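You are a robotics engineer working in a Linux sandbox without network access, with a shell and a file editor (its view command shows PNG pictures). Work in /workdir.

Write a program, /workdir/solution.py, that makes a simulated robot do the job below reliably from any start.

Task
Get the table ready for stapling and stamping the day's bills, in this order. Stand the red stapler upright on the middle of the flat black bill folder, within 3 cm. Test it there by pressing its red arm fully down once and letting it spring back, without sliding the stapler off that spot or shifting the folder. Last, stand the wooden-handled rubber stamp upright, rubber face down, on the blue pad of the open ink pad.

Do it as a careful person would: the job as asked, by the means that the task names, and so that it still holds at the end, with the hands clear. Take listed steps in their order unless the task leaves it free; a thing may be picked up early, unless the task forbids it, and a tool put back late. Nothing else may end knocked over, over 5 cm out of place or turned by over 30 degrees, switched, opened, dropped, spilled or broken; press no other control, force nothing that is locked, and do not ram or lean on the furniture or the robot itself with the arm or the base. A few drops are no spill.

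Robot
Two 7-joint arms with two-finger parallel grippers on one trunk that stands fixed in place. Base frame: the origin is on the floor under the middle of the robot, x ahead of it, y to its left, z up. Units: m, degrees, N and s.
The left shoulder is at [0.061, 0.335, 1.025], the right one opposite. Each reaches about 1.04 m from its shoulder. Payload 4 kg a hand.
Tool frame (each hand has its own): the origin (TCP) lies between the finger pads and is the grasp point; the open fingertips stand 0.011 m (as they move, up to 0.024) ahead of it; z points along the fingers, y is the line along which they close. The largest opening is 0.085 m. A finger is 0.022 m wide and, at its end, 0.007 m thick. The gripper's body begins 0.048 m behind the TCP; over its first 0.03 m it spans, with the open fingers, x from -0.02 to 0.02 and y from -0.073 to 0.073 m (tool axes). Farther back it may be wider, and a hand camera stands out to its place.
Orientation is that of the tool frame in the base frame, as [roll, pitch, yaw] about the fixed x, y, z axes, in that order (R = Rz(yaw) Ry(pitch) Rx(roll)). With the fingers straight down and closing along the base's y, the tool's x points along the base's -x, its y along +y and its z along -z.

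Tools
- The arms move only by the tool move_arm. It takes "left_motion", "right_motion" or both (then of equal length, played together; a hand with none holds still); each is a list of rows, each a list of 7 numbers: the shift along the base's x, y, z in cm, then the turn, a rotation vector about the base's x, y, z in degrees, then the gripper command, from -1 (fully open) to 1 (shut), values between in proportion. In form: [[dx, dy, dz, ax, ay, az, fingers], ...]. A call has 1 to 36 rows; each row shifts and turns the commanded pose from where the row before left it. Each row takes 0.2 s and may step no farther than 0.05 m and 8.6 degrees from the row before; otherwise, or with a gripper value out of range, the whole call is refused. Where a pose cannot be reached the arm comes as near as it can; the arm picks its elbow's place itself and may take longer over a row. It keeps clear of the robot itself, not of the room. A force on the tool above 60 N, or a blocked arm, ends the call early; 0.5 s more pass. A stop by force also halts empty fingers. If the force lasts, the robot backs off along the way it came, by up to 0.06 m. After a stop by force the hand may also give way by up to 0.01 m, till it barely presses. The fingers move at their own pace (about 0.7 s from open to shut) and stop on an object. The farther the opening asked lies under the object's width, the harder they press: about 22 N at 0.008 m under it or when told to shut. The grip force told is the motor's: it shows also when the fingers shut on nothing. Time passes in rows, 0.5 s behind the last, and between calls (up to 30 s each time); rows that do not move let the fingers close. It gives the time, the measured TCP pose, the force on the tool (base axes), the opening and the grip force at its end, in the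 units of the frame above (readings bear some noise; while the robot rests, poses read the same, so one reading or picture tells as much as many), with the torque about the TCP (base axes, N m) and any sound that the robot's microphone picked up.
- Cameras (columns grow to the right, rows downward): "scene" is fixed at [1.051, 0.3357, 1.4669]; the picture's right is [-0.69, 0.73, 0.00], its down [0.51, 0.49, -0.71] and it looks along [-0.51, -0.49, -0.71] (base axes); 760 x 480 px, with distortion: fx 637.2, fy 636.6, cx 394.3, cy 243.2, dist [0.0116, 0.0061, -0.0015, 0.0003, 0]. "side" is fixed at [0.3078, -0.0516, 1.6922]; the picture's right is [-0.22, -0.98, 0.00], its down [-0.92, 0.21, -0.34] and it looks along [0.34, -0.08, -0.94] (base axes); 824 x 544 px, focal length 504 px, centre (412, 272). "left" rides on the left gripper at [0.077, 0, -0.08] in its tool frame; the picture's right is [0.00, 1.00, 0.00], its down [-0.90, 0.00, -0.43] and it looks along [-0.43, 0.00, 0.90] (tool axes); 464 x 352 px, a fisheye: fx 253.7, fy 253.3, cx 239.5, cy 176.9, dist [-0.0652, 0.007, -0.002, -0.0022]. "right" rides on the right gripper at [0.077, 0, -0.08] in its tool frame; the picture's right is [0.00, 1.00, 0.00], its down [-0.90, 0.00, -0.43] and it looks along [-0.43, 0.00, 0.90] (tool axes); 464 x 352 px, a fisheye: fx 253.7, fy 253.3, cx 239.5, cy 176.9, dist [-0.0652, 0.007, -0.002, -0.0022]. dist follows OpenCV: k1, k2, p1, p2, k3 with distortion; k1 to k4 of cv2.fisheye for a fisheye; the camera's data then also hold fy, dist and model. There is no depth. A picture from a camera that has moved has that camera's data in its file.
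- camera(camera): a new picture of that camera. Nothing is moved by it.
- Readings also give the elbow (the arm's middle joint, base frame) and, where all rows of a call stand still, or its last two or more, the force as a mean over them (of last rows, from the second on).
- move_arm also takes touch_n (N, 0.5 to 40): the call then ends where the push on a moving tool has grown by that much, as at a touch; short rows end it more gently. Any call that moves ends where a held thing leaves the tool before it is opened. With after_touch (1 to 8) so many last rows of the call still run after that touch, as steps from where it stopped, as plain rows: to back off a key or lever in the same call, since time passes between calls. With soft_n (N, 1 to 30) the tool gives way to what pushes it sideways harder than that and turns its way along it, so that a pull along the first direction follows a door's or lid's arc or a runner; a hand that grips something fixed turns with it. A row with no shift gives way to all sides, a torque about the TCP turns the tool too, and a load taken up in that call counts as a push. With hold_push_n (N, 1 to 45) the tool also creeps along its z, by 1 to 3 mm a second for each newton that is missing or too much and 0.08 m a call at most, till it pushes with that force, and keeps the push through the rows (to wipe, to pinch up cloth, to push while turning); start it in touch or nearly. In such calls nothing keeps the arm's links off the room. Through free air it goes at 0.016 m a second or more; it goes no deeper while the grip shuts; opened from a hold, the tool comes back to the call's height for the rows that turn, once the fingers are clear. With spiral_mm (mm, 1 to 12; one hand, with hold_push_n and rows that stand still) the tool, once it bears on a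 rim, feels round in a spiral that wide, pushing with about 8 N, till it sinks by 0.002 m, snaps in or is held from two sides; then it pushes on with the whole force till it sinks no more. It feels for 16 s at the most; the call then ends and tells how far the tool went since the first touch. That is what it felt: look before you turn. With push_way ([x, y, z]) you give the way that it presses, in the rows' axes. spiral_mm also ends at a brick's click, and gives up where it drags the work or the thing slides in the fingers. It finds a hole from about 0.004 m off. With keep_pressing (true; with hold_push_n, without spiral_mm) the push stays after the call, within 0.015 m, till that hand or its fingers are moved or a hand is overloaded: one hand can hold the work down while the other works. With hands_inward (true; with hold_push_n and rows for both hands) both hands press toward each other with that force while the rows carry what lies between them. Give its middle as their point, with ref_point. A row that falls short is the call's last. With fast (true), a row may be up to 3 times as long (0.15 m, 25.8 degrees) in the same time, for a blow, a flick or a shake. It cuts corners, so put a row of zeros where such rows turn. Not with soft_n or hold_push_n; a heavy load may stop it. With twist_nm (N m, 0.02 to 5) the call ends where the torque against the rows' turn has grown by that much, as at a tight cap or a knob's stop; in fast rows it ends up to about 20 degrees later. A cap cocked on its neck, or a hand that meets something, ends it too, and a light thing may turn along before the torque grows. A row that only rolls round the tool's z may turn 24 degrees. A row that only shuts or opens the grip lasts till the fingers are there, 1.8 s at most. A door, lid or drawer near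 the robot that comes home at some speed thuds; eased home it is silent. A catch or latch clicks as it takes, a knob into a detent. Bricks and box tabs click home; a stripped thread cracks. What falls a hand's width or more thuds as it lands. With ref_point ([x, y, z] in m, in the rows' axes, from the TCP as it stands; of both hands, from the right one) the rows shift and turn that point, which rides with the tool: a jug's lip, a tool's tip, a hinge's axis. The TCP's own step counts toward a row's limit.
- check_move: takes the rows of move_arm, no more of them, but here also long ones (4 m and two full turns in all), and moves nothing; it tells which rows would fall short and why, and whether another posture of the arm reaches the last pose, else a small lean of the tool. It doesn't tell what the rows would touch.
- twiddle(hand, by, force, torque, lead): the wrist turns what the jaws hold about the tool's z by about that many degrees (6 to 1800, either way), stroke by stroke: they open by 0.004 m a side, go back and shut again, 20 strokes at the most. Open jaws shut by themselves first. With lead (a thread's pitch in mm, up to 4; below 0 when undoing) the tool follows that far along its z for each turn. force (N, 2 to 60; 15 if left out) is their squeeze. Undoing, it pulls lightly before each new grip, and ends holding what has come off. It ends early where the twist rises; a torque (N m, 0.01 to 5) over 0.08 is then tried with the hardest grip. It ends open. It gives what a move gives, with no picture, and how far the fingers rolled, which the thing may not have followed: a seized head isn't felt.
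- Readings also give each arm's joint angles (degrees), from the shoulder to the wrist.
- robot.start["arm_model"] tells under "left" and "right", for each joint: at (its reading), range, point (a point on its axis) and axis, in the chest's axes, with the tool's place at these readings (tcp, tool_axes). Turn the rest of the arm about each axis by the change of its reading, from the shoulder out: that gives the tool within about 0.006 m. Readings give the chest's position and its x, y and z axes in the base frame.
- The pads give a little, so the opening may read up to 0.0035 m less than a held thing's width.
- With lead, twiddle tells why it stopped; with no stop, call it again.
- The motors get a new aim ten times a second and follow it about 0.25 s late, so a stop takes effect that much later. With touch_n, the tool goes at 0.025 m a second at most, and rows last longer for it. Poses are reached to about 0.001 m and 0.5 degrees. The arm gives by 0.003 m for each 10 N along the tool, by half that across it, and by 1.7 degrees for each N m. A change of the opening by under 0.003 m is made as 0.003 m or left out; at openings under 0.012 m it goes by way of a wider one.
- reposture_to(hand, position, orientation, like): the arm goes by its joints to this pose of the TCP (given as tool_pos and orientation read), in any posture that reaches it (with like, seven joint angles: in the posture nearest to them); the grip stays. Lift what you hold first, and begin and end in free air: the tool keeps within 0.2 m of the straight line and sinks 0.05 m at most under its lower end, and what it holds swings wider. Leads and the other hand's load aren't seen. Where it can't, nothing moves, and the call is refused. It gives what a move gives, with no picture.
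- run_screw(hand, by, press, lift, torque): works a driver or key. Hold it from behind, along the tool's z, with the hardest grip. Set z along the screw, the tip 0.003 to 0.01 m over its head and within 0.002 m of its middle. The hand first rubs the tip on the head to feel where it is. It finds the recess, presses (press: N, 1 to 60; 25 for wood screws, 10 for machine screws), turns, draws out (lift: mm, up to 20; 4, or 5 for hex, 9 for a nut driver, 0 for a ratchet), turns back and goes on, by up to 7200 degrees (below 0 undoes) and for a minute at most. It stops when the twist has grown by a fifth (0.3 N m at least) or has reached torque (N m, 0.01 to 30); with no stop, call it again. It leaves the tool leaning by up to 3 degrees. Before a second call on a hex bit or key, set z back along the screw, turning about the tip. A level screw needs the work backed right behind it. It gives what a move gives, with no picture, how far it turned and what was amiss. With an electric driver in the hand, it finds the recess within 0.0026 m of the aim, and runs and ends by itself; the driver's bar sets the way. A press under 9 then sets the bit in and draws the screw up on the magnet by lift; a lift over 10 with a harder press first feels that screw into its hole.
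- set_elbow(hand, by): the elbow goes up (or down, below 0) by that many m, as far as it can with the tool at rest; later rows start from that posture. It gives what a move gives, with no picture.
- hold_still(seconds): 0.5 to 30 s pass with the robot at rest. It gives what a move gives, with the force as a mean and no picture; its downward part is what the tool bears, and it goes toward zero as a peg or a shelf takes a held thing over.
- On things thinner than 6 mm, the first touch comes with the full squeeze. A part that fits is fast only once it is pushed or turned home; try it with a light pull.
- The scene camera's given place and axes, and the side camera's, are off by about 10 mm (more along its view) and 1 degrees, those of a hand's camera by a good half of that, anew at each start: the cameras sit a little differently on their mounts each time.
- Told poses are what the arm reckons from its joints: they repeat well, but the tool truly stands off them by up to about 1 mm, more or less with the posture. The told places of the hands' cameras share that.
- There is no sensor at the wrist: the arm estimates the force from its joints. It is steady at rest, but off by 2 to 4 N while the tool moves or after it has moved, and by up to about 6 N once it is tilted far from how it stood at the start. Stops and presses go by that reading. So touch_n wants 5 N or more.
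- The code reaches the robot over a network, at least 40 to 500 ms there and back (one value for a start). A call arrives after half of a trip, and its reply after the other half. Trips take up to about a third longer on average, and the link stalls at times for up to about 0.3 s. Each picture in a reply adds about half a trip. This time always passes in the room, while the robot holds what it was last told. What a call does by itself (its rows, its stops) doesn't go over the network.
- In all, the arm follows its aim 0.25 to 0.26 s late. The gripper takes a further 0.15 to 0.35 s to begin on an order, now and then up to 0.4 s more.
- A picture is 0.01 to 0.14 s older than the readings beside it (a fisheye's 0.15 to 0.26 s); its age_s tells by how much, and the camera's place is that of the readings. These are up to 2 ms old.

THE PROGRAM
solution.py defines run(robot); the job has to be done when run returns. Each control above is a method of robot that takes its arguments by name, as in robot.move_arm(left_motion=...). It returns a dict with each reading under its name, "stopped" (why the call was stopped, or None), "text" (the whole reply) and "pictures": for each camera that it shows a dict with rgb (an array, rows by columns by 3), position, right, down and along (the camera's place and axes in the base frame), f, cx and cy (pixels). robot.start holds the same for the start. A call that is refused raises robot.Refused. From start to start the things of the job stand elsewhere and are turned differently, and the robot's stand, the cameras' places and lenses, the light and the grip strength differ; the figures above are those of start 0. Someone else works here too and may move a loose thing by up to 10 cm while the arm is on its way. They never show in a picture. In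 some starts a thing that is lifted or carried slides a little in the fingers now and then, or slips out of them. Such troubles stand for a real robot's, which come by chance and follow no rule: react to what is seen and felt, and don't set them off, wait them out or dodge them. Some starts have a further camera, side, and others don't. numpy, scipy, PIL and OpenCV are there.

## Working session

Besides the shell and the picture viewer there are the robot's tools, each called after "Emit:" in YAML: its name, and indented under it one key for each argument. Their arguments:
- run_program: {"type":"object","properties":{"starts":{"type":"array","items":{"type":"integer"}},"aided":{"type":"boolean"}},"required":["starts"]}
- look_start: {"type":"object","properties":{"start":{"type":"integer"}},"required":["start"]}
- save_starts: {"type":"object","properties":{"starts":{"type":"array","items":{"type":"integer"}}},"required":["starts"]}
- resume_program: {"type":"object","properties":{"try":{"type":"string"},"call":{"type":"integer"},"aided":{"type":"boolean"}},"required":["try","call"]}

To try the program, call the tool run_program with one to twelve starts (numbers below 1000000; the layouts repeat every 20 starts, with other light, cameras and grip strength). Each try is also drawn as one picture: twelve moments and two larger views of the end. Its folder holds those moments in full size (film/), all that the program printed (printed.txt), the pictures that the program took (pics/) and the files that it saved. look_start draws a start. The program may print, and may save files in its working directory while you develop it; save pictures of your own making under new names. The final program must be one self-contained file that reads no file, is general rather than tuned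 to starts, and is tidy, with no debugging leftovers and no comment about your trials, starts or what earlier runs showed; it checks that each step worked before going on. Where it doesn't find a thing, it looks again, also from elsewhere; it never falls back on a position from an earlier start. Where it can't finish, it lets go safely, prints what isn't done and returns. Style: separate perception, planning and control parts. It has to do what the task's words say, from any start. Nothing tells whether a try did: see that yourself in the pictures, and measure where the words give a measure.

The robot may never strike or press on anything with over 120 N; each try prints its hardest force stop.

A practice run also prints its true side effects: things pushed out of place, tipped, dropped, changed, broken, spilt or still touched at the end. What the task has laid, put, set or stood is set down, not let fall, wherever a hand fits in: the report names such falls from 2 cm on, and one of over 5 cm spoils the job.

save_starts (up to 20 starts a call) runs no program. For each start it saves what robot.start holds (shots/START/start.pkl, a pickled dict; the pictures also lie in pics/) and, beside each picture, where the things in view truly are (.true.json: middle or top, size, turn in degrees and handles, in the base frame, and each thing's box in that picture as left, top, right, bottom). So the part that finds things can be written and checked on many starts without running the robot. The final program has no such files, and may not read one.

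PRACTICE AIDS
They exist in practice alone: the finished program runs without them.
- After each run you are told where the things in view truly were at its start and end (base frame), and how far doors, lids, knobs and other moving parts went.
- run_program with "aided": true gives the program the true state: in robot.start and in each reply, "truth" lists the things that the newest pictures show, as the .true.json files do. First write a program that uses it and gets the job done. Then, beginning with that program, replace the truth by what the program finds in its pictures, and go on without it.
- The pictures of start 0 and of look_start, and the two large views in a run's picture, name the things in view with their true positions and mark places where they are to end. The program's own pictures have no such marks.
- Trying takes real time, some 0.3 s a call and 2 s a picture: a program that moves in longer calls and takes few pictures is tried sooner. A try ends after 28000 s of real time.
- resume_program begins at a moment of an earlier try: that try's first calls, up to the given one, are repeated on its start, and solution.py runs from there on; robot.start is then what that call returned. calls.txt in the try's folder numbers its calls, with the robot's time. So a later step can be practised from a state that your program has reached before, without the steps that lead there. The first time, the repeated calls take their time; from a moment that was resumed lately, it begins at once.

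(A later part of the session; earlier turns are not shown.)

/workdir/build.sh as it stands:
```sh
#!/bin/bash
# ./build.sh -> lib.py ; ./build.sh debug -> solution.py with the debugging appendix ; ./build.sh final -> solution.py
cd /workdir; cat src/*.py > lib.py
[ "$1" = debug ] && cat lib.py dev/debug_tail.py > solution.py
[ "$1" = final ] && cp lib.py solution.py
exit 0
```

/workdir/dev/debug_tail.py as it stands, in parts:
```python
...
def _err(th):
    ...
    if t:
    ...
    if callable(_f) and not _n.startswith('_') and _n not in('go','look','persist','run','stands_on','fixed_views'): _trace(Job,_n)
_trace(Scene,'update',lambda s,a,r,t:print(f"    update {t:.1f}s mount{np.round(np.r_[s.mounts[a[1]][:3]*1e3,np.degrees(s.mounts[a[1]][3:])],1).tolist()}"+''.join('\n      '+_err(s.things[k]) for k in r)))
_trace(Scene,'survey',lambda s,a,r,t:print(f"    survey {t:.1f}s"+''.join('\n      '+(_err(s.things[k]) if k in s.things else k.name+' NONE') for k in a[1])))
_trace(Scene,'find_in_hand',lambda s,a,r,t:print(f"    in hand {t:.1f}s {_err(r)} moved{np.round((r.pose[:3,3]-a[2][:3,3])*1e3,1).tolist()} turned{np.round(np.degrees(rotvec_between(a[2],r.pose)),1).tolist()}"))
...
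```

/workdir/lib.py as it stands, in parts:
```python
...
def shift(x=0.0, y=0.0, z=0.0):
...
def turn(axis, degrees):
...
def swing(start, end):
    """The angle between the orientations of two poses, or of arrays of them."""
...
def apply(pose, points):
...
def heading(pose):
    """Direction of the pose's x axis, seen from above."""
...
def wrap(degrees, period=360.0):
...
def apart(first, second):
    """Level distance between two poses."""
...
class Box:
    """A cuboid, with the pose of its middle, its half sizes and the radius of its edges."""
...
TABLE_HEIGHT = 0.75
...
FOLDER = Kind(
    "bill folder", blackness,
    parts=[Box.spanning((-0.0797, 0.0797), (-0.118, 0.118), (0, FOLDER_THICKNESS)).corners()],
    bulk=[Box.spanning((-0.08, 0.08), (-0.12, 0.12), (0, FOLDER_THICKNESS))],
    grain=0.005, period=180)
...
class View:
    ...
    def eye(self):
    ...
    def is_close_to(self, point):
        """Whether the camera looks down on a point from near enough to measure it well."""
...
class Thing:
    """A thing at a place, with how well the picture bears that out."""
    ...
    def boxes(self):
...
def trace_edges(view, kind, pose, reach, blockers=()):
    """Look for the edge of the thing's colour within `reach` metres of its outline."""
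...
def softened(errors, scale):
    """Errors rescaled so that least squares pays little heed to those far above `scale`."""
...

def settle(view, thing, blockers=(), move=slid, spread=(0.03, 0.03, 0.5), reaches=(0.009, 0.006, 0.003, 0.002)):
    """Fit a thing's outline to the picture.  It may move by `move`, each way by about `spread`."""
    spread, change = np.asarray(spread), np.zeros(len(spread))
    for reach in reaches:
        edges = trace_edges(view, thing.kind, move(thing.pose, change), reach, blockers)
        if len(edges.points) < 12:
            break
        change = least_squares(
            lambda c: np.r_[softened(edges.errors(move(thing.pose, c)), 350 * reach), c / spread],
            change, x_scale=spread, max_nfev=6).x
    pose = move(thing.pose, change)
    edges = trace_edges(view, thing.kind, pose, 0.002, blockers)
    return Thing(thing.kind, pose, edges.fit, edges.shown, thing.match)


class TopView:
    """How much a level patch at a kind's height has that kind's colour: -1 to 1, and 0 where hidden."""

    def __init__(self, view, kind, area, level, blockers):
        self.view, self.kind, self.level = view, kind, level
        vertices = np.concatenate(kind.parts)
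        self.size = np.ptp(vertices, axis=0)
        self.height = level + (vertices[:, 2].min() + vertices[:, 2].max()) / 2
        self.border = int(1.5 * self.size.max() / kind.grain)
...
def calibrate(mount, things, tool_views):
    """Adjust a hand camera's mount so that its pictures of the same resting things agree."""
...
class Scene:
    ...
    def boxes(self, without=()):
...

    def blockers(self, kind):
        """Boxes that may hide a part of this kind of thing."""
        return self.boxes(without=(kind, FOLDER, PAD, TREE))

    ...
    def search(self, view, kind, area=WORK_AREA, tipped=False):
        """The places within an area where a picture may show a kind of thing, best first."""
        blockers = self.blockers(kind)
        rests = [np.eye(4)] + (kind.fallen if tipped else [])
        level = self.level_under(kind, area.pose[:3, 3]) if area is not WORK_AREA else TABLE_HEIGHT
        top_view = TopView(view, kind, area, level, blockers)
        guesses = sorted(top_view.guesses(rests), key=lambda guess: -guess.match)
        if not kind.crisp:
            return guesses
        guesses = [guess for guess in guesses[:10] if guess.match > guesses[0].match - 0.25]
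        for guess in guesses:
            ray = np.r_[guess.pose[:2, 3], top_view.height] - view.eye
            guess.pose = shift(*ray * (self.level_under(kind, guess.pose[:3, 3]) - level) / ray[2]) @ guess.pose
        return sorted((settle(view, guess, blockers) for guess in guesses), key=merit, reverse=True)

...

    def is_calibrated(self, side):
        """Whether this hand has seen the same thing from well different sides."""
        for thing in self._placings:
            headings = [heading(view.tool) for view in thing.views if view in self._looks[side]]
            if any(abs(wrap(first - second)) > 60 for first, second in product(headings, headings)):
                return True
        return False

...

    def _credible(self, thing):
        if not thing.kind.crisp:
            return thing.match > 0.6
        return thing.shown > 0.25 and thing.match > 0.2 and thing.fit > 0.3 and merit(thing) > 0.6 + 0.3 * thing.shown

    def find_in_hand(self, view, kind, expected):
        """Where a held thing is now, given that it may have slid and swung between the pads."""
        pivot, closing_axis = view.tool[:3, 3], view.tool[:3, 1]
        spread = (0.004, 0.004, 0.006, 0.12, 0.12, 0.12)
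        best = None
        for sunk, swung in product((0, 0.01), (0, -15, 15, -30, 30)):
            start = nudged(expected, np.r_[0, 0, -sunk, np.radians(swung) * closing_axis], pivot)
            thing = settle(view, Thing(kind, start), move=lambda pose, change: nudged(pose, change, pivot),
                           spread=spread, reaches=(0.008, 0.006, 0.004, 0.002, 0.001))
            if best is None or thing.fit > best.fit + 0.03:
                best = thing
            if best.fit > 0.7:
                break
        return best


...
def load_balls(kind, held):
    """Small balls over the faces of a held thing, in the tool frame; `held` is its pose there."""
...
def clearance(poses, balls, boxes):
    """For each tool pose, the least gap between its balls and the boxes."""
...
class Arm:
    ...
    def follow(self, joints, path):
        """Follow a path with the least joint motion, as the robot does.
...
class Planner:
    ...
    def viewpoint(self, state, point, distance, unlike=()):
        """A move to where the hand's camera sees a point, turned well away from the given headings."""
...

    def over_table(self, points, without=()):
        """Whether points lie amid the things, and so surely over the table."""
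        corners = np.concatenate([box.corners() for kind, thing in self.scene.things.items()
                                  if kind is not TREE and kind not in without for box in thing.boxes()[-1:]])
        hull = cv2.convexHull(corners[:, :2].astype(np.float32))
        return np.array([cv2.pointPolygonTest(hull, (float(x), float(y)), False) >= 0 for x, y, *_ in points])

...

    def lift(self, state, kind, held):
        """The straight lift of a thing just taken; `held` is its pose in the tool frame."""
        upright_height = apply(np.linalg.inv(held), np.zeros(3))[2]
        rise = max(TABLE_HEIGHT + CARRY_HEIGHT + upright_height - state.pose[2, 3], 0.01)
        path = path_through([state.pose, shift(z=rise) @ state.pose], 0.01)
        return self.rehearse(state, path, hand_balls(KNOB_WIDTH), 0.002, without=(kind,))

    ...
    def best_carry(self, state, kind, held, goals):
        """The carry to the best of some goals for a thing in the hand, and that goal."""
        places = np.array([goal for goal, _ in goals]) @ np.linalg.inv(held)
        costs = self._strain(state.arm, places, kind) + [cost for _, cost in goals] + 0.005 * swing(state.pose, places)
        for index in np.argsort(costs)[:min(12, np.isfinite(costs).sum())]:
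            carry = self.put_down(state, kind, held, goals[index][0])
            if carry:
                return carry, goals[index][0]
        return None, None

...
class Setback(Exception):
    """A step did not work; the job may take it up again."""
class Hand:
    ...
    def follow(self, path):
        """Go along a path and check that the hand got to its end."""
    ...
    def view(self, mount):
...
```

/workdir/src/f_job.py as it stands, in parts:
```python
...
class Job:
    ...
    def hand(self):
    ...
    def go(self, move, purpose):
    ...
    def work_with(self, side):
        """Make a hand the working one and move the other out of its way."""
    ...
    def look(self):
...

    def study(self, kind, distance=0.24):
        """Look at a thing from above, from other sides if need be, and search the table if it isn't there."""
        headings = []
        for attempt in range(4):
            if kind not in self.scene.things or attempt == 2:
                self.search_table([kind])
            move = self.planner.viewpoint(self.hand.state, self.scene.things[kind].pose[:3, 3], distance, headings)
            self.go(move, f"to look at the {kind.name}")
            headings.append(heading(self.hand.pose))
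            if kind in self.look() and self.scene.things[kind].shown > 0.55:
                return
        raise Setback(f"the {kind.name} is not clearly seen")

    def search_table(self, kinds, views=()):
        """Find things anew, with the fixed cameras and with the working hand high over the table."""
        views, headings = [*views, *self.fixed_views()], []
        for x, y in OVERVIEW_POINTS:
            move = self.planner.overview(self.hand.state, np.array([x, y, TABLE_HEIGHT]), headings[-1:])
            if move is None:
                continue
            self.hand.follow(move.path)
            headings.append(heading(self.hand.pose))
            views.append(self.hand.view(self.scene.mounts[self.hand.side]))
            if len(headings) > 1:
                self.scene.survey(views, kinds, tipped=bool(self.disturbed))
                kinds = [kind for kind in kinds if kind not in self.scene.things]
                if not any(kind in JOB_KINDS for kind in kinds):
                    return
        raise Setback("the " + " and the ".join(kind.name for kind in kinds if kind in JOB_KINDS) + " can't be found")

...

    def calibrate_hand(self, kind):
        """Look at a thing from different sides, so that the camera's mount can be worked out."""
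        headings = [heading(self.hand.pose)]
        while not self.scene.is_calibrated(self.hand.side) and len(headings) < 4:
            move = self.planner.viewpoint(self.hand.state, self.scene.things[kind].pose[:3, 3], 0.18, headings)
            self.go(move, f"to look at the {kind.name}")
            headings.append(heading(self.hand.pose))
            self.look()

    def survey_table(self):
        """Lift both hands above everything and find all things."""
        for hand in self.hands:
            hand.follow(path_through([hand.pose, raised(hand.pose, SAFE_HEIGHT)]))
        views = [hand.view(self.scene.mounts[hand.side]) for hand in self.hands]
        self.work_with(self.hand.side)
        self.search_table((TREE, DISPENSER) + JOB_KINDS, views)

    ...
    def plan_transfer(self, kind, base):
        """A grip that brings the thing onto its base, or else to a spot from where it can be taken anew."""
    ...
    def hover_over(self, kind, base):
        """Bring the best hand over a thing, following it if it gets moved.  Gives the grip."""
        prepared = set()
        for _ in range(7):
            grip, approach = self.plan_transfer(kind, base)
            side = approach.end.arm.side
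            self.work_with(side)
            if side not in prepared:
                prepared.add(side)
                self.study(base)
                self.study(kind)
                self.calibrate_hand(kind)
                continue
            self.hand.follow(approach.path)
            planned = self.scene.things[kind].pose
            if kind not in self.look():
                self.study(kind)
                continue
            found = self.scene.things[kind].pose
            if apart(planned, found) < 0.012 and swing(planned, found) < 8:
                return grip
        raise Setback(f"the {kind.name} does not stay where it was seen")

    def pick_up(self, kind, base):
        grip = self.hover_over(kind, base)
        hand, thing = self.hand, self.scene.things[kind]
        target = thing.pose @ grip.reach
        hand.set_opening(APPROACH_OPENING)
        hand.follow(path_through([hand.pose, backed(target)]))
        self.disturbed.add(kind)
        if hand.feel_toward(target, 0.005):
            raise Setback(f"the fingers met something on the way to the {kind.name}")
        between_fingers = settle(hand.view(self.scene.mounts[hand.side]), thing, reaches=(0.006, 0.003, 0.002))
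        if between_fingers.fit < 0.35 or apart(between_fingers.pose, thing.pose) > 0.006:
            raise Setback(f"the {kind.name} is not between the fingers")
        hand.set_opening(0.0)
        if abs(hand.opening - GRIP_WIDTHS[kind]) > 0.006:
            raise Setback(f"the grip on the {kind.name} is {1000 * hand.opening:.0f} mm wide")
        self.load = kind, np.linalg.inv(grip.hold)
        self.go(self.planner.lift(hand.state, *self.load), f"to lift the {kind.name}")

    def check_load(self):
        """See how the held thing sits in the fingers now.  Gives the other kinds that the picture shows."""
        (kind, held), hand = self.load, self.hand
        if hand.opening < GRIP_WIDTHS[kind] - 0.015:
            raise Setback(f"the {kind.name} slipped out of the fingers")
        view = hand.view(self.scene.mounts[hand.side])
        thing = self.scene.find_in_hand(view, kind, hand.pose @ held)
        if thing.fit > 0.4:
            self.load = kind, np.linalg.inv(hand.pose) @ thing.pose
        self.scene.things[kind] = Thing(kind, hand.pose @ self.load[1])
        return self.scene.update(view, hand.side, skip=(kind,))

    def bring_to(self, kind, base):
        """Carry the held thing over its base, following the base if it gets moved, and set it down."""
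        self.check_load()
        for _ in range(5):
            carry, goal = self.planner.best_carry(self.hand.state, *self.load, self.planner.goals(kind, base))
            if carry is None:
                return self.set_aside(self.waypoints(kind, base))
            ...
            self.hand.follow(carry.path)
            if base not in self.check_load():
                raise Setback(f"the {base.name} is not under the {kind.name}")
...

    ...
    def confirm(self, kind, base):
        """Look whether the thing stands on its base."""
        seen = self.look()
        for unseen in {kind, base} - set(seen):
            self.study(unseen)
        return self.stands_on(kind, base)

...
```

View /workdir/my/m.png

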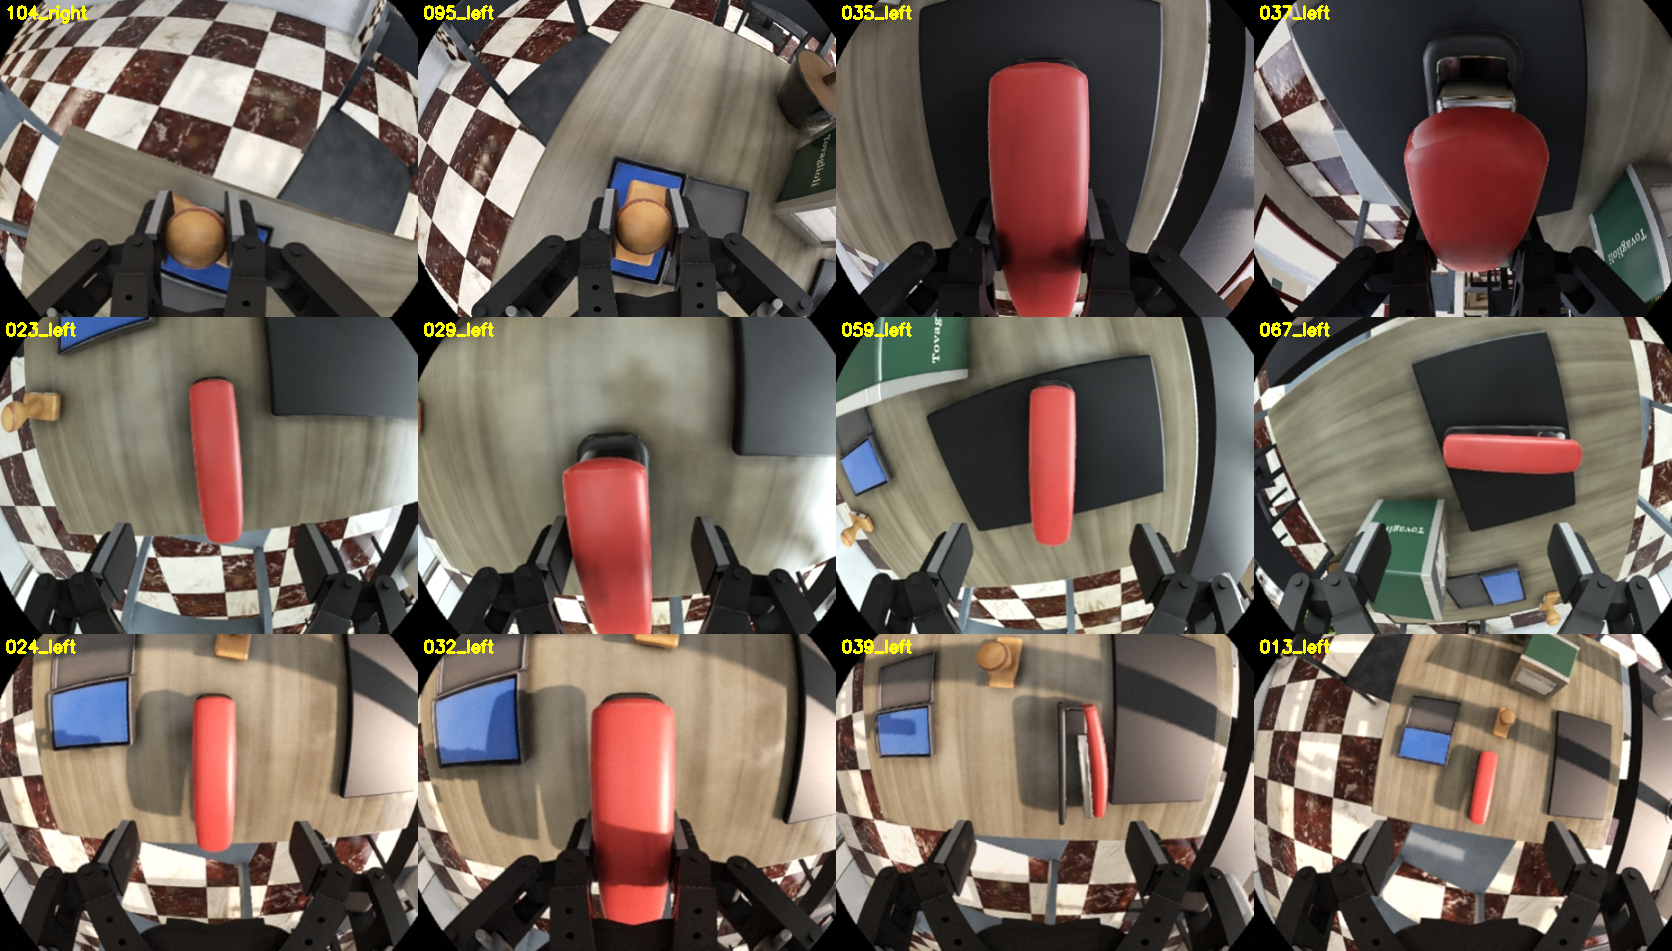

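```bash
cd /workdir && python3 - <<'EOF'
def sub(path,old,new,count=1):
    s=open(path).read(); assert old in s,(path,old); open(path,'w').write(s.replace(old,new,count))
def cut(path,start,end,new):
    s=open(path).read(); a=s.index(start); b=s.index(end,a) if end else len(s); open(path,'w').write(s[:a]+new+s[b:])
A,B,C,D,E,F=[f'src/{n}.py' for n in('a_geometry','b_shapes','c_perception','d_planning','e_control','f_job')]
cut(C,'def settle(','class TopView','''def settle(views, thing, blockers=(), move=slid, spread=(0.03, 0.03, 0.5), reaches=(0.009, 0.006, 0.003, 0.002)):
    """Fit a thing's outline to some pictures.  It may move by `move`, each way by about `spread`."""
    spread, change = np.asarray(spread), np.zeros(len(spread))
    for reach in reaches:
        traced = [trace_edges(view, thing.kind, move(thing.pose, change), reach, blockers) for view in views]
        if sum(len(edges.points) for edges in traced) < 12:
            break

        def errors(values):
            pose = move(thing.pose, values)
            return np.r_[softened(np.concatenate([edges.errors(pose) for edges in traced]), 350 * reach), values / spread]

        change = least_squares(errors, change, x_scale=spread, max_nfev=6).x
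    pose = move(thing.pose, change)
    traced = [trace_edges(view, thing.kind, pose, 0.002, blockers) for view in views]
    shown = np.array([edges.shown for edges in traced])
    return Thing(thing.kind, pose, shown @ [edges.fit for edges in traced] / (shown.sum() + 1e-9), shown.max(), thing.match)


''')
sub(C,'settle(view, guess, blockers)','settle([view], guess, blockers)')
sub(C,'thing = settle(view, Thing(kind, start), move','thing = settle([view], Thing(kind, start), move')
sub(F,'settle(hand.view(self.scene.mounts[hand.side]), thing,','settle([hand.view(self.scene.mounts[hand.side])], thing,')
cut(C,'    def is_calibrated(','    def _credible(','''    def seen_from_two_sides(self, thing, side):
        headings = [heading(view.tool) for view in thing.views if view.mount is self.mounts[side]]
        return any(abs(wrap(first - second)) > 60 for first, second in product(headings, headings))

    def update(self, view, side, held=None, tipped=()):
        """Take in a hand's picture.  Gives for each kind whether it is seen from close by (True) or is gone (False)."""
        trusted = any(self.seen_from_two_sides(thing, side) for thing in self._placings)
        verdicts = {kind: self._follow(view, kind, trusted, kind in tipped) for kind in list(self.things) if kind is not held}
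        if held is None:
            self._looks[side] = self._looks[side][:4] + self._looks[side][4:][-3:] + [view]
            calibrate(self.mounts[side], self._placings, self._looks[side])
            for thing in [thing for kind, thing in self.things.items() if verdicts[kind] and kind.crisp]:
                self._refine(thing, view, side)
        return verdicts

    def _refine(self, thing, view, side):
        blockers = self.blockers(thing.kind)
        if thing.kind.period == 360 and thing.upright and self.seen_from_two_sides(thing, side):
            # One picture hardly tells the nose from the tail; pictures from two sides do.
            ways = [Thing(thing.kind, thing.pose @ turn("z", angle)) for angle in (0, 180)]
            thing.pose = max((settle(thing.views[-4:], way, blockers) for way in ways), key=lambda way: way.fit).pose
        fresh = settle([view], thing, blockers, reaches=(0.004, 0.002))
        thing.pose, thing.fit, thing.shown = fresh.pose, fresh.fit, fresh.shown

    def _follow(self, view, kind, trusted, tipped):
        """Check a thing's place against a picture, and follow the thing if it has moved."""
        known, blockers = self.things[kind], self.blockers(kind)
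        close = view.is_close_to(known.pose[:3, 3])
        if trace_edges(view, kind, known.pose, 0.002, blockers).shown < (0.12 if close and kind.crisp else 0.8):
            return None
        thing = settle([view], known, blockers) if kind.crisp else Thing(kind, known.pose)
        if thing.fit < (0.75 if close and thing.shown > 0.85 else 0.55):
            area = Box(shift(*known.pose[:3, 3]), np.array([0.13, 0.13, 0]))
            found = next(filter(self._credible, self.search(view, kind, area, tipped or not known.upright)), None)
            if found and (found.fit > thing.fit + 0.1 or not kind.crisp):
                thing = found
            elif thing.fit < 0.4:
                return False if close else None
        if kind.period == 180 and thing.upright and abs(wrap(heading(thing.pose) - heading(known.pose))) > 90:
            thing.pose = thing.pose @ turn("z", 180)
        moved = apart(thing.pose, known.pose) > (0.006 if trusted and close else 0.025)
        if kind.crisp and (not close or thing.shown < 0.3):
            if moved and thing.fit > 0.6 and thing.shown > 0.3:
                self.things[kind] = Thing(kind, thing.pose)
            return None
        if known in self._placings and not moved and swing(known.pose, thing.pose) < 10:
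            known.pose, known.fit, known.shown = thing.pose, thing.fit, thing.shown
            thing = known
        elif kind.crisp:
            self._placings.append(thing)
        if thing.shown > 0.5:
            thing.views.append(view)
        self.things[kind] = thing
        return True

''')
# job
cut(F,'    def study(self','    def search_table(','''    def study(self, kind, sides=1):
        """Look at a thing from above, from one side or from two, and search the table if it isn't there."""
        headings, misses = [], 0
        while misses < 4 and len(headings) < 7:
            if kind not in self.scene.things or misses == 2:
                self.search_table([kind])
            distance = 0.18 if headings and not misses and kind is not FOLDER else 0.24
            move = self.planner.viewpoint(self.hand.state, self.scene.things[kind].pose[:3, 3], distance, headings[-2:])
            self.go(move, f"to look at the {kind.name}")
            headings.append(heading(self.hand.pose))
            if not self.look()[kind] or self.scene.things[kind].shown < 0.55:
                misses += 1
            elif sides == 1 or self.scene.seen_from_two_sides(self.scene.things[kind], self.hand.side):
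                return
        raise Setback(f"the {kind.name} is not clearly seen")

''')
cut(F,'    def calibrate_hand(','    def survey_table(','')
cut(F,'        prepared = set()','            found = self.scene','''        studied = set()
        for _ in range(7):
            grip, approach = self.plan_transfer(kind, base)
            side = approach.end.arm.side
            self.work_with(side)
            if side not in studied:
                studied.add(side)
                self.study(base)
            elif self.scene.seen_from_two_sides(self.scene.things[kind], side):
                self.hand.follow(approach.path)
                planned = self.scene.things[kind].pose
                seen = self.look()[kind]
                found = self.scene.things[kind].pose
                if seen and apart(planned, found) < 0.012 and swing(planned, found) < 8:
                    return grip
            self.study(kind, sides=2)
''')
cut(F,'''            found = self.scene.things[kind].pose
            if apart(planned, found) < 0.012 and swing''','        raise Setback(f"the {kind.name} does not stay where','')
sub(F,'skip=(kind,))','held=kind)')
sub(F,'Gives the other kinds that the picture shows.','Gives what the picture tells of the other things.')
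sub(F,'if base not in self.check_load():','if self.check_load()[base] is False:')
sub(F,'''        seen = self.look()
        for unseen in {kind, base} - set(seen):
            self.study(unseen)
''','''        verdicts = self.look()
        for wanted in (base, kind):
            if not verdicts[wanted] or self.scene.things[wanted].shown < 0.55:
                self.study(wanted)
''')
cut(D,'    def over_table(','    def lift(','''    def over_table(self, points):
        """Whether points lie amid the places where things have stood, and so surely over the table."""
        hull = cv2.convexHull(self.scene.footprints()[:, :2].astype(np.float32))
        return np.array([cv2.pointPolygonTest(hull, (float(x), float(y)), False) >= 0 for x, y, *_ in points])

    def spare_spots(self, kind, near):
        """Free places on the table to put a thing down and take it anew, each with a cost."""
        grid = np.array([(near[0] + dx, near[1] + dy, TABLE_HEIGHT)
                         for dx, dy in product(np.arange(-0.3, 0.31, 0.025), repeat=2)])
        poses = np.array([shift(*spot) @ turn("z", yaw) for spot in grid[self.over_table(grid)] for yaw in range(0, 360, 30)])
        foot = load_balls(kind, np.eye(4))
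        gaps = clearance(poses, foot[foot[:, 2] < 0.001], self.scene.boxes(without=(kind,)))
        costs = 3 * np.linalg.norm(poses[:, :3, 3] - near, axis=1) + 20 * np.maximum(0.04 - gaps, 0)
        return [(poses[index], costs[index]) for index in np.argsort(costs) if gaps[index] > 0.01][:120]

''')
sub(D,'''        places = np.array([goal for goal, _ in goals]) @ np.linalg.inv(held)''','''        places = np.reshape([goal for goal, _ in goals], (-1, 4, 4)) @ np.linalg.inv(held)''')
sub(C,'''    def blockers(self, kind):''','''    def footprints(self):
        """Points of the table on which things have been seen."""
        things = [thing for thing in (*self._placings, *self.things.values()) if thing.pose[2, 3] < TABLE_HEIGHT + 0.015]
        return np.concatenate([apply(thing.pose, np.concatenate(thing.kind.parts) * (1 if thing.kind.crisp else 0.5))
                               for thing in things])

    def blockers(self, kind):''')
T='dev/debug_tail.py'
sub(T,"''.join('\\n      '+_err(s.things[k]) for k in r)))","''.join('\\n      '+('GONE '+k.name if v is False else _err(s.things[k])) for k,v in r.items() if v is not None)))")
EOF
./build.sh debug; python3 -c "import solution"; sed -n '/def hover_over/,/def pick_up/p' src/f_job.py
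```

```text
    def hover_over(self, kind, base):
        """Bring the best hand over a thing, following it if it gets moved.  Gives the grip."""
        studied = set()
        for _ in range(7):
            grip, approach = self.plan_transfer(kind, base)
            side = approach.end.arm.side
            self.work_with(side)
            if side not in studied:
                studied.add(side)
                self.study(base)
            elif self.scene.seen_from_two_sides(self.scene.things[kind], side):
                self.hand.follow(approach.path)
                planned = self.scene.things[kind].pose
                seen = self.look()[kind]
                found = self.scene.things[kind].pose
                if seen and apart(planned, found) < 0.012 and swing(planned, found) < 8:
                    return grip
            self.study(kind, sides=2)
        raise Setback(f"the {kind.name} does not stay where it was seen")

    def pick_up(self, kind, base):
```

Emit:
run_program:
  starts: [0,3,4,6,8,9,10,11]
  aided: true

```text
start 0: the program ran to its end; ended at 168 s after 84 calls; force stops 0; side effects: none; picture: runs/008_start0/film.png
truly, at the start (base frame, m): stapler middle [0.731, -0.01, 0.766], turned -90.0 degrees; bill folder middle [0.506, -0.1, 0.756], turned -176.0 degrees; stapler arm middle [0.731, -0.011, 0.791], turned to -0.0 degrees (shut 0.0, open 9.0); rubber stamp middle [0.746, -0.123, 0.789], turned -171.0 degrees; ink pad top [0.903, -0.137, 0.764], turned 93.0 degrees; napkin dispenser middle [0.656, -0.285, 0.817], turned 166.0 degrees; small potted tree middle [0.696, -0.405, 0.892], turned -180.0 degrees; ink pad middle [0.867, -0.139, 0.758], turned 93.0 degrees
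truly, at the end (base frame, m): stapler middle [0.505, -0.102, 0.778], turned -86.0 degrees; bill folder middle [0.506, -0.101, 0.756], turned -176.0 degrees; stapler arm middle [0.505, -0.103, 0.803], turned to -0.0 degrees (shut 0.0, open 9.0); rubber stamp middle [0.903, -0.134, 0.803], turned -86.0 degrees; ink pad top [0.903, -0.137, 0.764], turned 93.0 degrees; small potted tree middle [0.696, -0.405, 0.892], turned -180.0 degrees; napkin dispenser middle [0.656, -0.285, 0.817], turned 166.0 degrees
truly, parts that move: stapler arm turns from 0 (shut) to 9 (open) degrees: -0 at the start, -0 to 9 on the way, -0 at the end
The job is done.

start 3: the program ran to its end; ended at 140 s after 82 calls; force stops 0; side effects: none; picture: runs/008_start3/film.png
truly, at the start (base frame, m): stapler middle [0.55, 0.004, 0.766], turned -90.0 degrees; bill folder middle [0.378, -0.112, 0.756], turned 91.0 degrees; stapler arm middle [0.55, 0.002, 0.791], turned to -0.0 degrees (shut 0.0, open 9.0); rubber stamp middle [0.748, -0.083, 0.789], turned -18.0 degrees; ink pad top [0.652, -0.168, 0.764], turned -179.0 degrees; small potted tree middle [0.515, -0.391, 0.892], turned 180.0 degrees; napkin dispenser middle [0.475, -0.271, 0.817], turned 166.0 degrees; ink pad middle [0.653, -0.204, 0.758], turned -179.0 degrees
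truly, at the end (base frame, m): stapler middle [0.382, -0.112, 0.778], turned -105.0 degrees; bill folder middle [0.378, -0.112, 0.756], turned 91.0 degrees; stapler arm middle [0.382, -0.114, 0.803], turned to -0.0 degrees (shut 0.0, open 9.0); rubber stamp middle [0.653, -0.169, 0.803], turned 1.0 degrees; ink pad top [0.652, -0.168, 0.764], turned -179.0 degrees; small potted tree middle [0.515, -0.391, 0.892], turned 180.0 degrees; napkin dispenser middle [0.475, -0.271, 0.817], turned 166.0 degrees
truly, parts that move: stapler arm turns from 0 (shut) to 9 (open) degrees: -0 at the start, -0 to 9 on the way, -0 at the end
The job is done.

start 4: the program ran to its end; ended at 432 s after 217 calls; force stops 0; side effects: none; picture: runs/008_start4/film.png
truly, at the start (base frame, m): stapler middle [0.574, 0.04, 0.766], turned -90.0 degrees; bill folder middle [0.349, -0.05, 0.756], turned -176.0 degrees; stapler arm middle [0.574, 0.039, 0.791], turned to -0.0 degrees (shut 0.0, open 9.0); rubber stamp middle [0.678, -0.023, 0.789], turned -155.0 degrees; ink pad top [0.652, -0.132, 0.764], turned -166.0 degrees; napkin dispenser middle [0.499, -0.235, 0.817], turned 166.0 degrees; small potted tree middle [0.539, -0.355, 0.892], turned -180.0 degrees; ink pad middle [0.661, -0.167, 0.758], turned -166.0 degrees
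truly, at the end (base frame, m): stapler middle [0.498, -0.052, 0.766], turned -90.0 degrees; bill folder middle [0.349, -0.05, 0.756], turned -176.0 degrees; stapler arm middle [0.498, -0.054, 0.791], turned to -0.0 degrees (shut 0.0, open 9.0); rubber stamp middle [0.678, -0.023, 0.789], turned -155.0 degrees; ink pad top [0.652, -0.132, 0.764], turned -166.0 degrees; small potted tree middle [0.539, -0.355, 0.892], turned -180.0 degrees; napkin dispenser middle [0.499, -0.235, 0.817], turned 166.0 degrees
truly, parts that move: stapler arm turns from 0 (shut) to 9 (open) degrees: -0 at the start, -0 to -0 on the way, -0 at the end
Setback: the bill folder is not under the stapler.
Setback: the stapler does not stay over the bill folder.
Setback: the bill folder is not under the stapler.
Setback: the bill folder is not under the stapler.
Setback: the bill folder is not under the stapler.
Setback: the bill folder is not under the stapler.
Setback: the bill folder is not under the stapler.
Not done: standing the stapler on the folder; testing the stapler; checking the stapler's place; standing the stamp on the ink pad.

start 6: the program ran to its end; ended at 219 s after 118 calls; force stops 0; side effects: none; picture: runs/008_start6/film.png
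truly, at the start (base frame, m): stapler middle [0.67, 0.09, 0.766], turned -45.0 degrees; bill folder middle [0.596, -0.201, 0.756], turned 50.0 degrees; stapler arm middle [0.671, 0.089, 0.791], turned to -0.0 degrees (shut 0.0, open 9.0); rubber stamp middle [0.655, -0.008, 0.789], turned -85.0 degrees; ink pad top [0.863, 0.066, 0.764], turned -135.0 degrees
truly, at the end (base frame, m): stapler middle [0.6, -0.199, 0.778], turned -55.0 degrees; bill folder middle [0.597, -0.202, 0.756], turned 50.0 degrees; stapler arm middle [0.601, -0.2, 0.803], turned to -0.0 degrees (shut 0.0, open 9.0); rubber stamp middle [0.865, 0.066, 0.803], turned -135.0 degrees; ink pad top [0.863, 0.066, 0.764], turned -135.0 degrees
truly, parts that move: stapler arm turns from 0 (shut) to 9 (open) degrees: -0 at the start, -0 to 9 on the way, -0 at the end
Setback: the bill folder is not under the stapler.
The job is done.

start 8: the program ran to its end; ended at 271 s after 150 calls; force stops 0; side effects: none; picture: runs/008_start8/film.png
truly, at the start (base frame, m): stapler middle [0.624, 0.04, 0.766], turned -90.0 degrees; bill folder middle [0.399, -0.05, 0.756], turned -176.0 degrees; stapler arm middle [0.624, 0.038, 0.791], turned to -0.0 degrees (shut 0.0, open 9.0); rubber stamp middle [0.789, -0.017, 0.789], turned -156.0 degrees; ink pad top [0.691, -0.211, 0.764], turned 2.0 degrees; small potted tree middle [0.589, -0.355, 0.892], turned 180.0 degrees; napkin dispenser middle [0.549, -0.235, 0.817], turned 166.0 degrees; ink pad middle [0.69, -0.175, 0.758], turned 2.0 degrees
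truly, at the end (base frame, m): stapler middle [0.398, -0.05, 0.778], turned -86.0 degrees; bill folder middle [0.399, -0.051, 0.756], turned -176.0 degrees; stapler arm middle [0.398, -0.051, 0.803], turned to -0.0 degrees (shut 0.0, open 9.0); rubber stamp middle [0.691, -0.212, 0.803], turned -176.0 degrees; ink pad top [0.691, -0.21, 0.764], turned 2.0 degrees; small potted tree middle [0.589, -0.355, 0.892], turned 180.0 degrees; napkin dispenser middle [0.549, -0.235, 0.817], turned 166.0 degrees
truly, parts that move: stapler arm turns from 0 (shut) to 9 (open) degrees: -0 at the start, -0 to 9 on the way, -0 at the end
Setback: the stapler is not between the fingers.
Setback: the left hand did not finish a move: stopped in row 6 (left hand): the held thing left the tool; the commanded pose is now the measured one.
Setback: the bill folder is not under the stapler.
The job is done.

start 9: the program ran to its end; ended at 205 s after 120 calls; force stops 0; side effects: stapler is still touched; picture: runs/008_start9/film.png
truly, at the start (base frame, m): stapler middle [0.55, -0.063, 0.766], turned -90.0 degrees; bill folder middle [0.306, -0.223, 0.756], turned 173.0 degrees; stapler arm middle [0.55, -0.065, 0.791], turned to -0.0 degrees (shut 0.0, open 9.0); rubber stamp middle [0.549, -0.189, 0.789], turned 71.0 degrees; ink pad top [0.747, -0.187, 0.764], turned 73.0 degrees; small potted tree middle [0.515, -0.458, 0.892], turned 180.0 degrees; napkin dispenser middle [0.475, -0.338, 0.817], turned 166.0 degrees; ink pad middle [0.712, -0.176, 0.758], turned 73.0 degrees
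truly, at the end (base frame, m): stapler middle [0.158, -0.231, 0.756], turned -90.0 degrees; bill folder middle [0.306, -0.224, 0.756], turned 173.0 degrees; stapler arm middle [0.158, -0.233, 0.781], turned to -0.0 degrees (shut 0.0, open 9.0); rubber stamp middle [0.549, -0.189, 0.789], turned 71.0 degrees; ink pad top [0.747, -0.187, 0.764], turned 73.0 degrees; small potted tree middle [0.515, -0.458, 0.892], turned 180.0 degrees; napkin dispenser middle [0.475, -0.338, 0.817], turned 166.0 degrees
truly, parts that move: stapler arm turns from 0 (shut) to 9 (open) degrees: -0 at the start, -0 to -0 on the way, -0 at the end
Setback: the stapler does not stand well on the bill folder yet.
Setback: the bill folder is not under the stapler.
While backing off: the left hand did not finish a move: it fell short.
Setback: the left hand did not finish a move: it fell short.
Setback: the left hand did not finish a move: it fell short.
Setback: the grip on the stapler is 0 mm wide.
Setback: the left hand did not finish a move: it fell short.
Setback: the left hand did not finish a move: it fell short.
Not done: standing the stapler on the folder; testing the stapler; checking the stapler's place; standing the stamp on the ink pad.

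start 10: the program ran to its end; ended at 26 s after 13 calls; force stops 0; side effects: none; picture: runs/008_start10/film.png
truly, at the start (base frame, m): stapler middle [0.594, 0.04, 0.766], turned -90.0 degrees; bill folder middle [0.369, -0.05, 0.756], turned -176.0 degrees; stapler arm middle [0.594, 0.038, 0.791], turned to -0.0 degrees (shut 0.0, open 9.0); rubber stamp middle [0.766, -0.023, 0.789], turned -36.0 degrees; ink pad top [0.714, -0.114, 0.764], turned 180.0 degrees; napkin dispenser middle [0.519, -0.235, 0.817], turned 166.0 degrees; small potted tree middle [0.559, -0.355, 0.892], turned 180.0 degrees; ink pad middle [0.714, -0.15, 0.758], turned 180.0 degrees
truly, at the end (base frame, m): stapler middle [0.594, 0.04, 0.766], turned -90.0 degrees; bill folder middle [0.369, -0.05, 0.756], turned -176.0 degrees; stapler arm middle [0.594, 0.038, 0.791], turned to -0.0 degrees (shut 0.0, open 9.0); rubber stamp middle [0.766, -0.023, 0.789], turned -36.0 degrees; ink pad top [0.714, -0.114, 0.764], turned 180.0 degrees; napkin dispenser middle [0.519, -0.235, 0.817], turned 166.0 degrees; small potted tree middle [0.559, -0.355, 0.892], turned 180.0 degrees; ink pad middle [0.714, -0.15, 0.758], turned 180.0 degrees
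truly, parts that move: stapler arm turns from 0 (shut) to 9 (open) degrees: -0 at the start, -0 to -0 on the way, -0 at the end
Traceback (most recent call last):
  File "solution.py", line 1544, in run
    try: _run(rec)
         ~~~~^^^^^
  File "solution.py", line 1491, in run
    Job(robot).run()
    ~~~~~~~~~~~~~~^^
  File "solution.py", line 1482, in run
    while steps and self.persist(steps[0][1]):
                    ~~~~~~~~~~~~^^^^^^^^^^^^^
  File "solution.py", line 1466, in persist
    step()
    ~~~~^^
  File "solution.py", line 1530, in g
    t=_tm.process_time(); r=f(self,*a,**k)
                            ~^^^^^^^^^^^^^
  File "solution.py", line 1441, in place_stapler
    self.stand(STAPLER, FOLDER)
    ~~~~~~~~~~^^^^^^^^^^^^^^^^^
  File "solution.py", line 1530, in g
    t=_tm.process_time(); r=f(self,*a,**k)
                            ~^^^^^^^^^^^^^
  File "solution.py", line 1435, in stand
    self.pick_up(kind, base)
    ~~~~~~~~~~~~^^^^^^^^^^^^
  File "solution.py", line 1530, in g
    t=_tm.process_time(); r=f(self,*a,**k)
                            ~^^^^^^^^^^^^^
  File "solution.py", line 1332, in pick_up
    grip = self.hover_over(kind, base)
  File "solution.py", line 1530, in g
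    t=_tm.process_time(); r=f(self,*a,**k)
                            ~^^^^^^^^^^^^^
  File "solution.py", line 1320, in hover_over
    self.study(base)
    ~~~~~~~~~~^^^^^^
  File "solution.py", line 1530, in g
    t=_tm.process_time(); r=f(self,*a,**k)
                            ~^^^^^^^^^^^^^
  File "solution.py", line 1260, in study
    if not self.look()[kind] or self.scene.things[kind].sh

start 11: the program ran to its end; ended at 300 s after 159 calls; force stops 0; side effects: none; picture: runs/008_start11/film.png
truly, at the start (base frame, m): stapler middle [0.65, 0.029, 0.766], turned -90.0 degrees; bill folder middle [0.425, -0.061, 0.756], turned -176.0 degrees; stapler arm middle [0.65, 0.027, 0.791], turned to -0.0 degrees (shut 0.0, open 9.0); rubber stamp middle [0.579, -0.033, 0.789], turned 34.0 degrees; ink pad top [0.77, -0.138, 0.764], turned 82.0 degrees; napkin dispenser middle [0.575, -0.246, 0.817], turned 166.0 degrees; small potted tree middle [0.615, -0.366, 0.892], turned 180.0 degrees
truly, at the end (base frame, m): stapler middle [0.427, -0.061, 0.778], turned -86.0 degrees; bill folder middle [0.426, -0.062, 0.756], turned -176.0 degrees; stapler arm middle [0.427, -0.062, 0.803], turned to -0.0 degrees (shut 0.0, open 9.0); rubber stamp middle [0.77, -0.139, 0.803], turned 81.0 degrees; ink pad top [0.77, -0.138, 0.764], turned 82.0 degrees; small potted tree middle [0.615, -0.366, 0.892], turned 180.0 degrees; napkin dispenser middle [0.575, -0.246, 0.817], turned 166.0 degrees
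truly, parts that move: stapler arm turns from 0 (shut) to 9 (open) degrees: -0 at the start, -0 to 9 on the way, -0 at the end
Setback: the bill folder is not under the stapler.
Setback: the stapler is not between the fingers.
Setback: the bill folder is not under the stapler.
The job is done.
```

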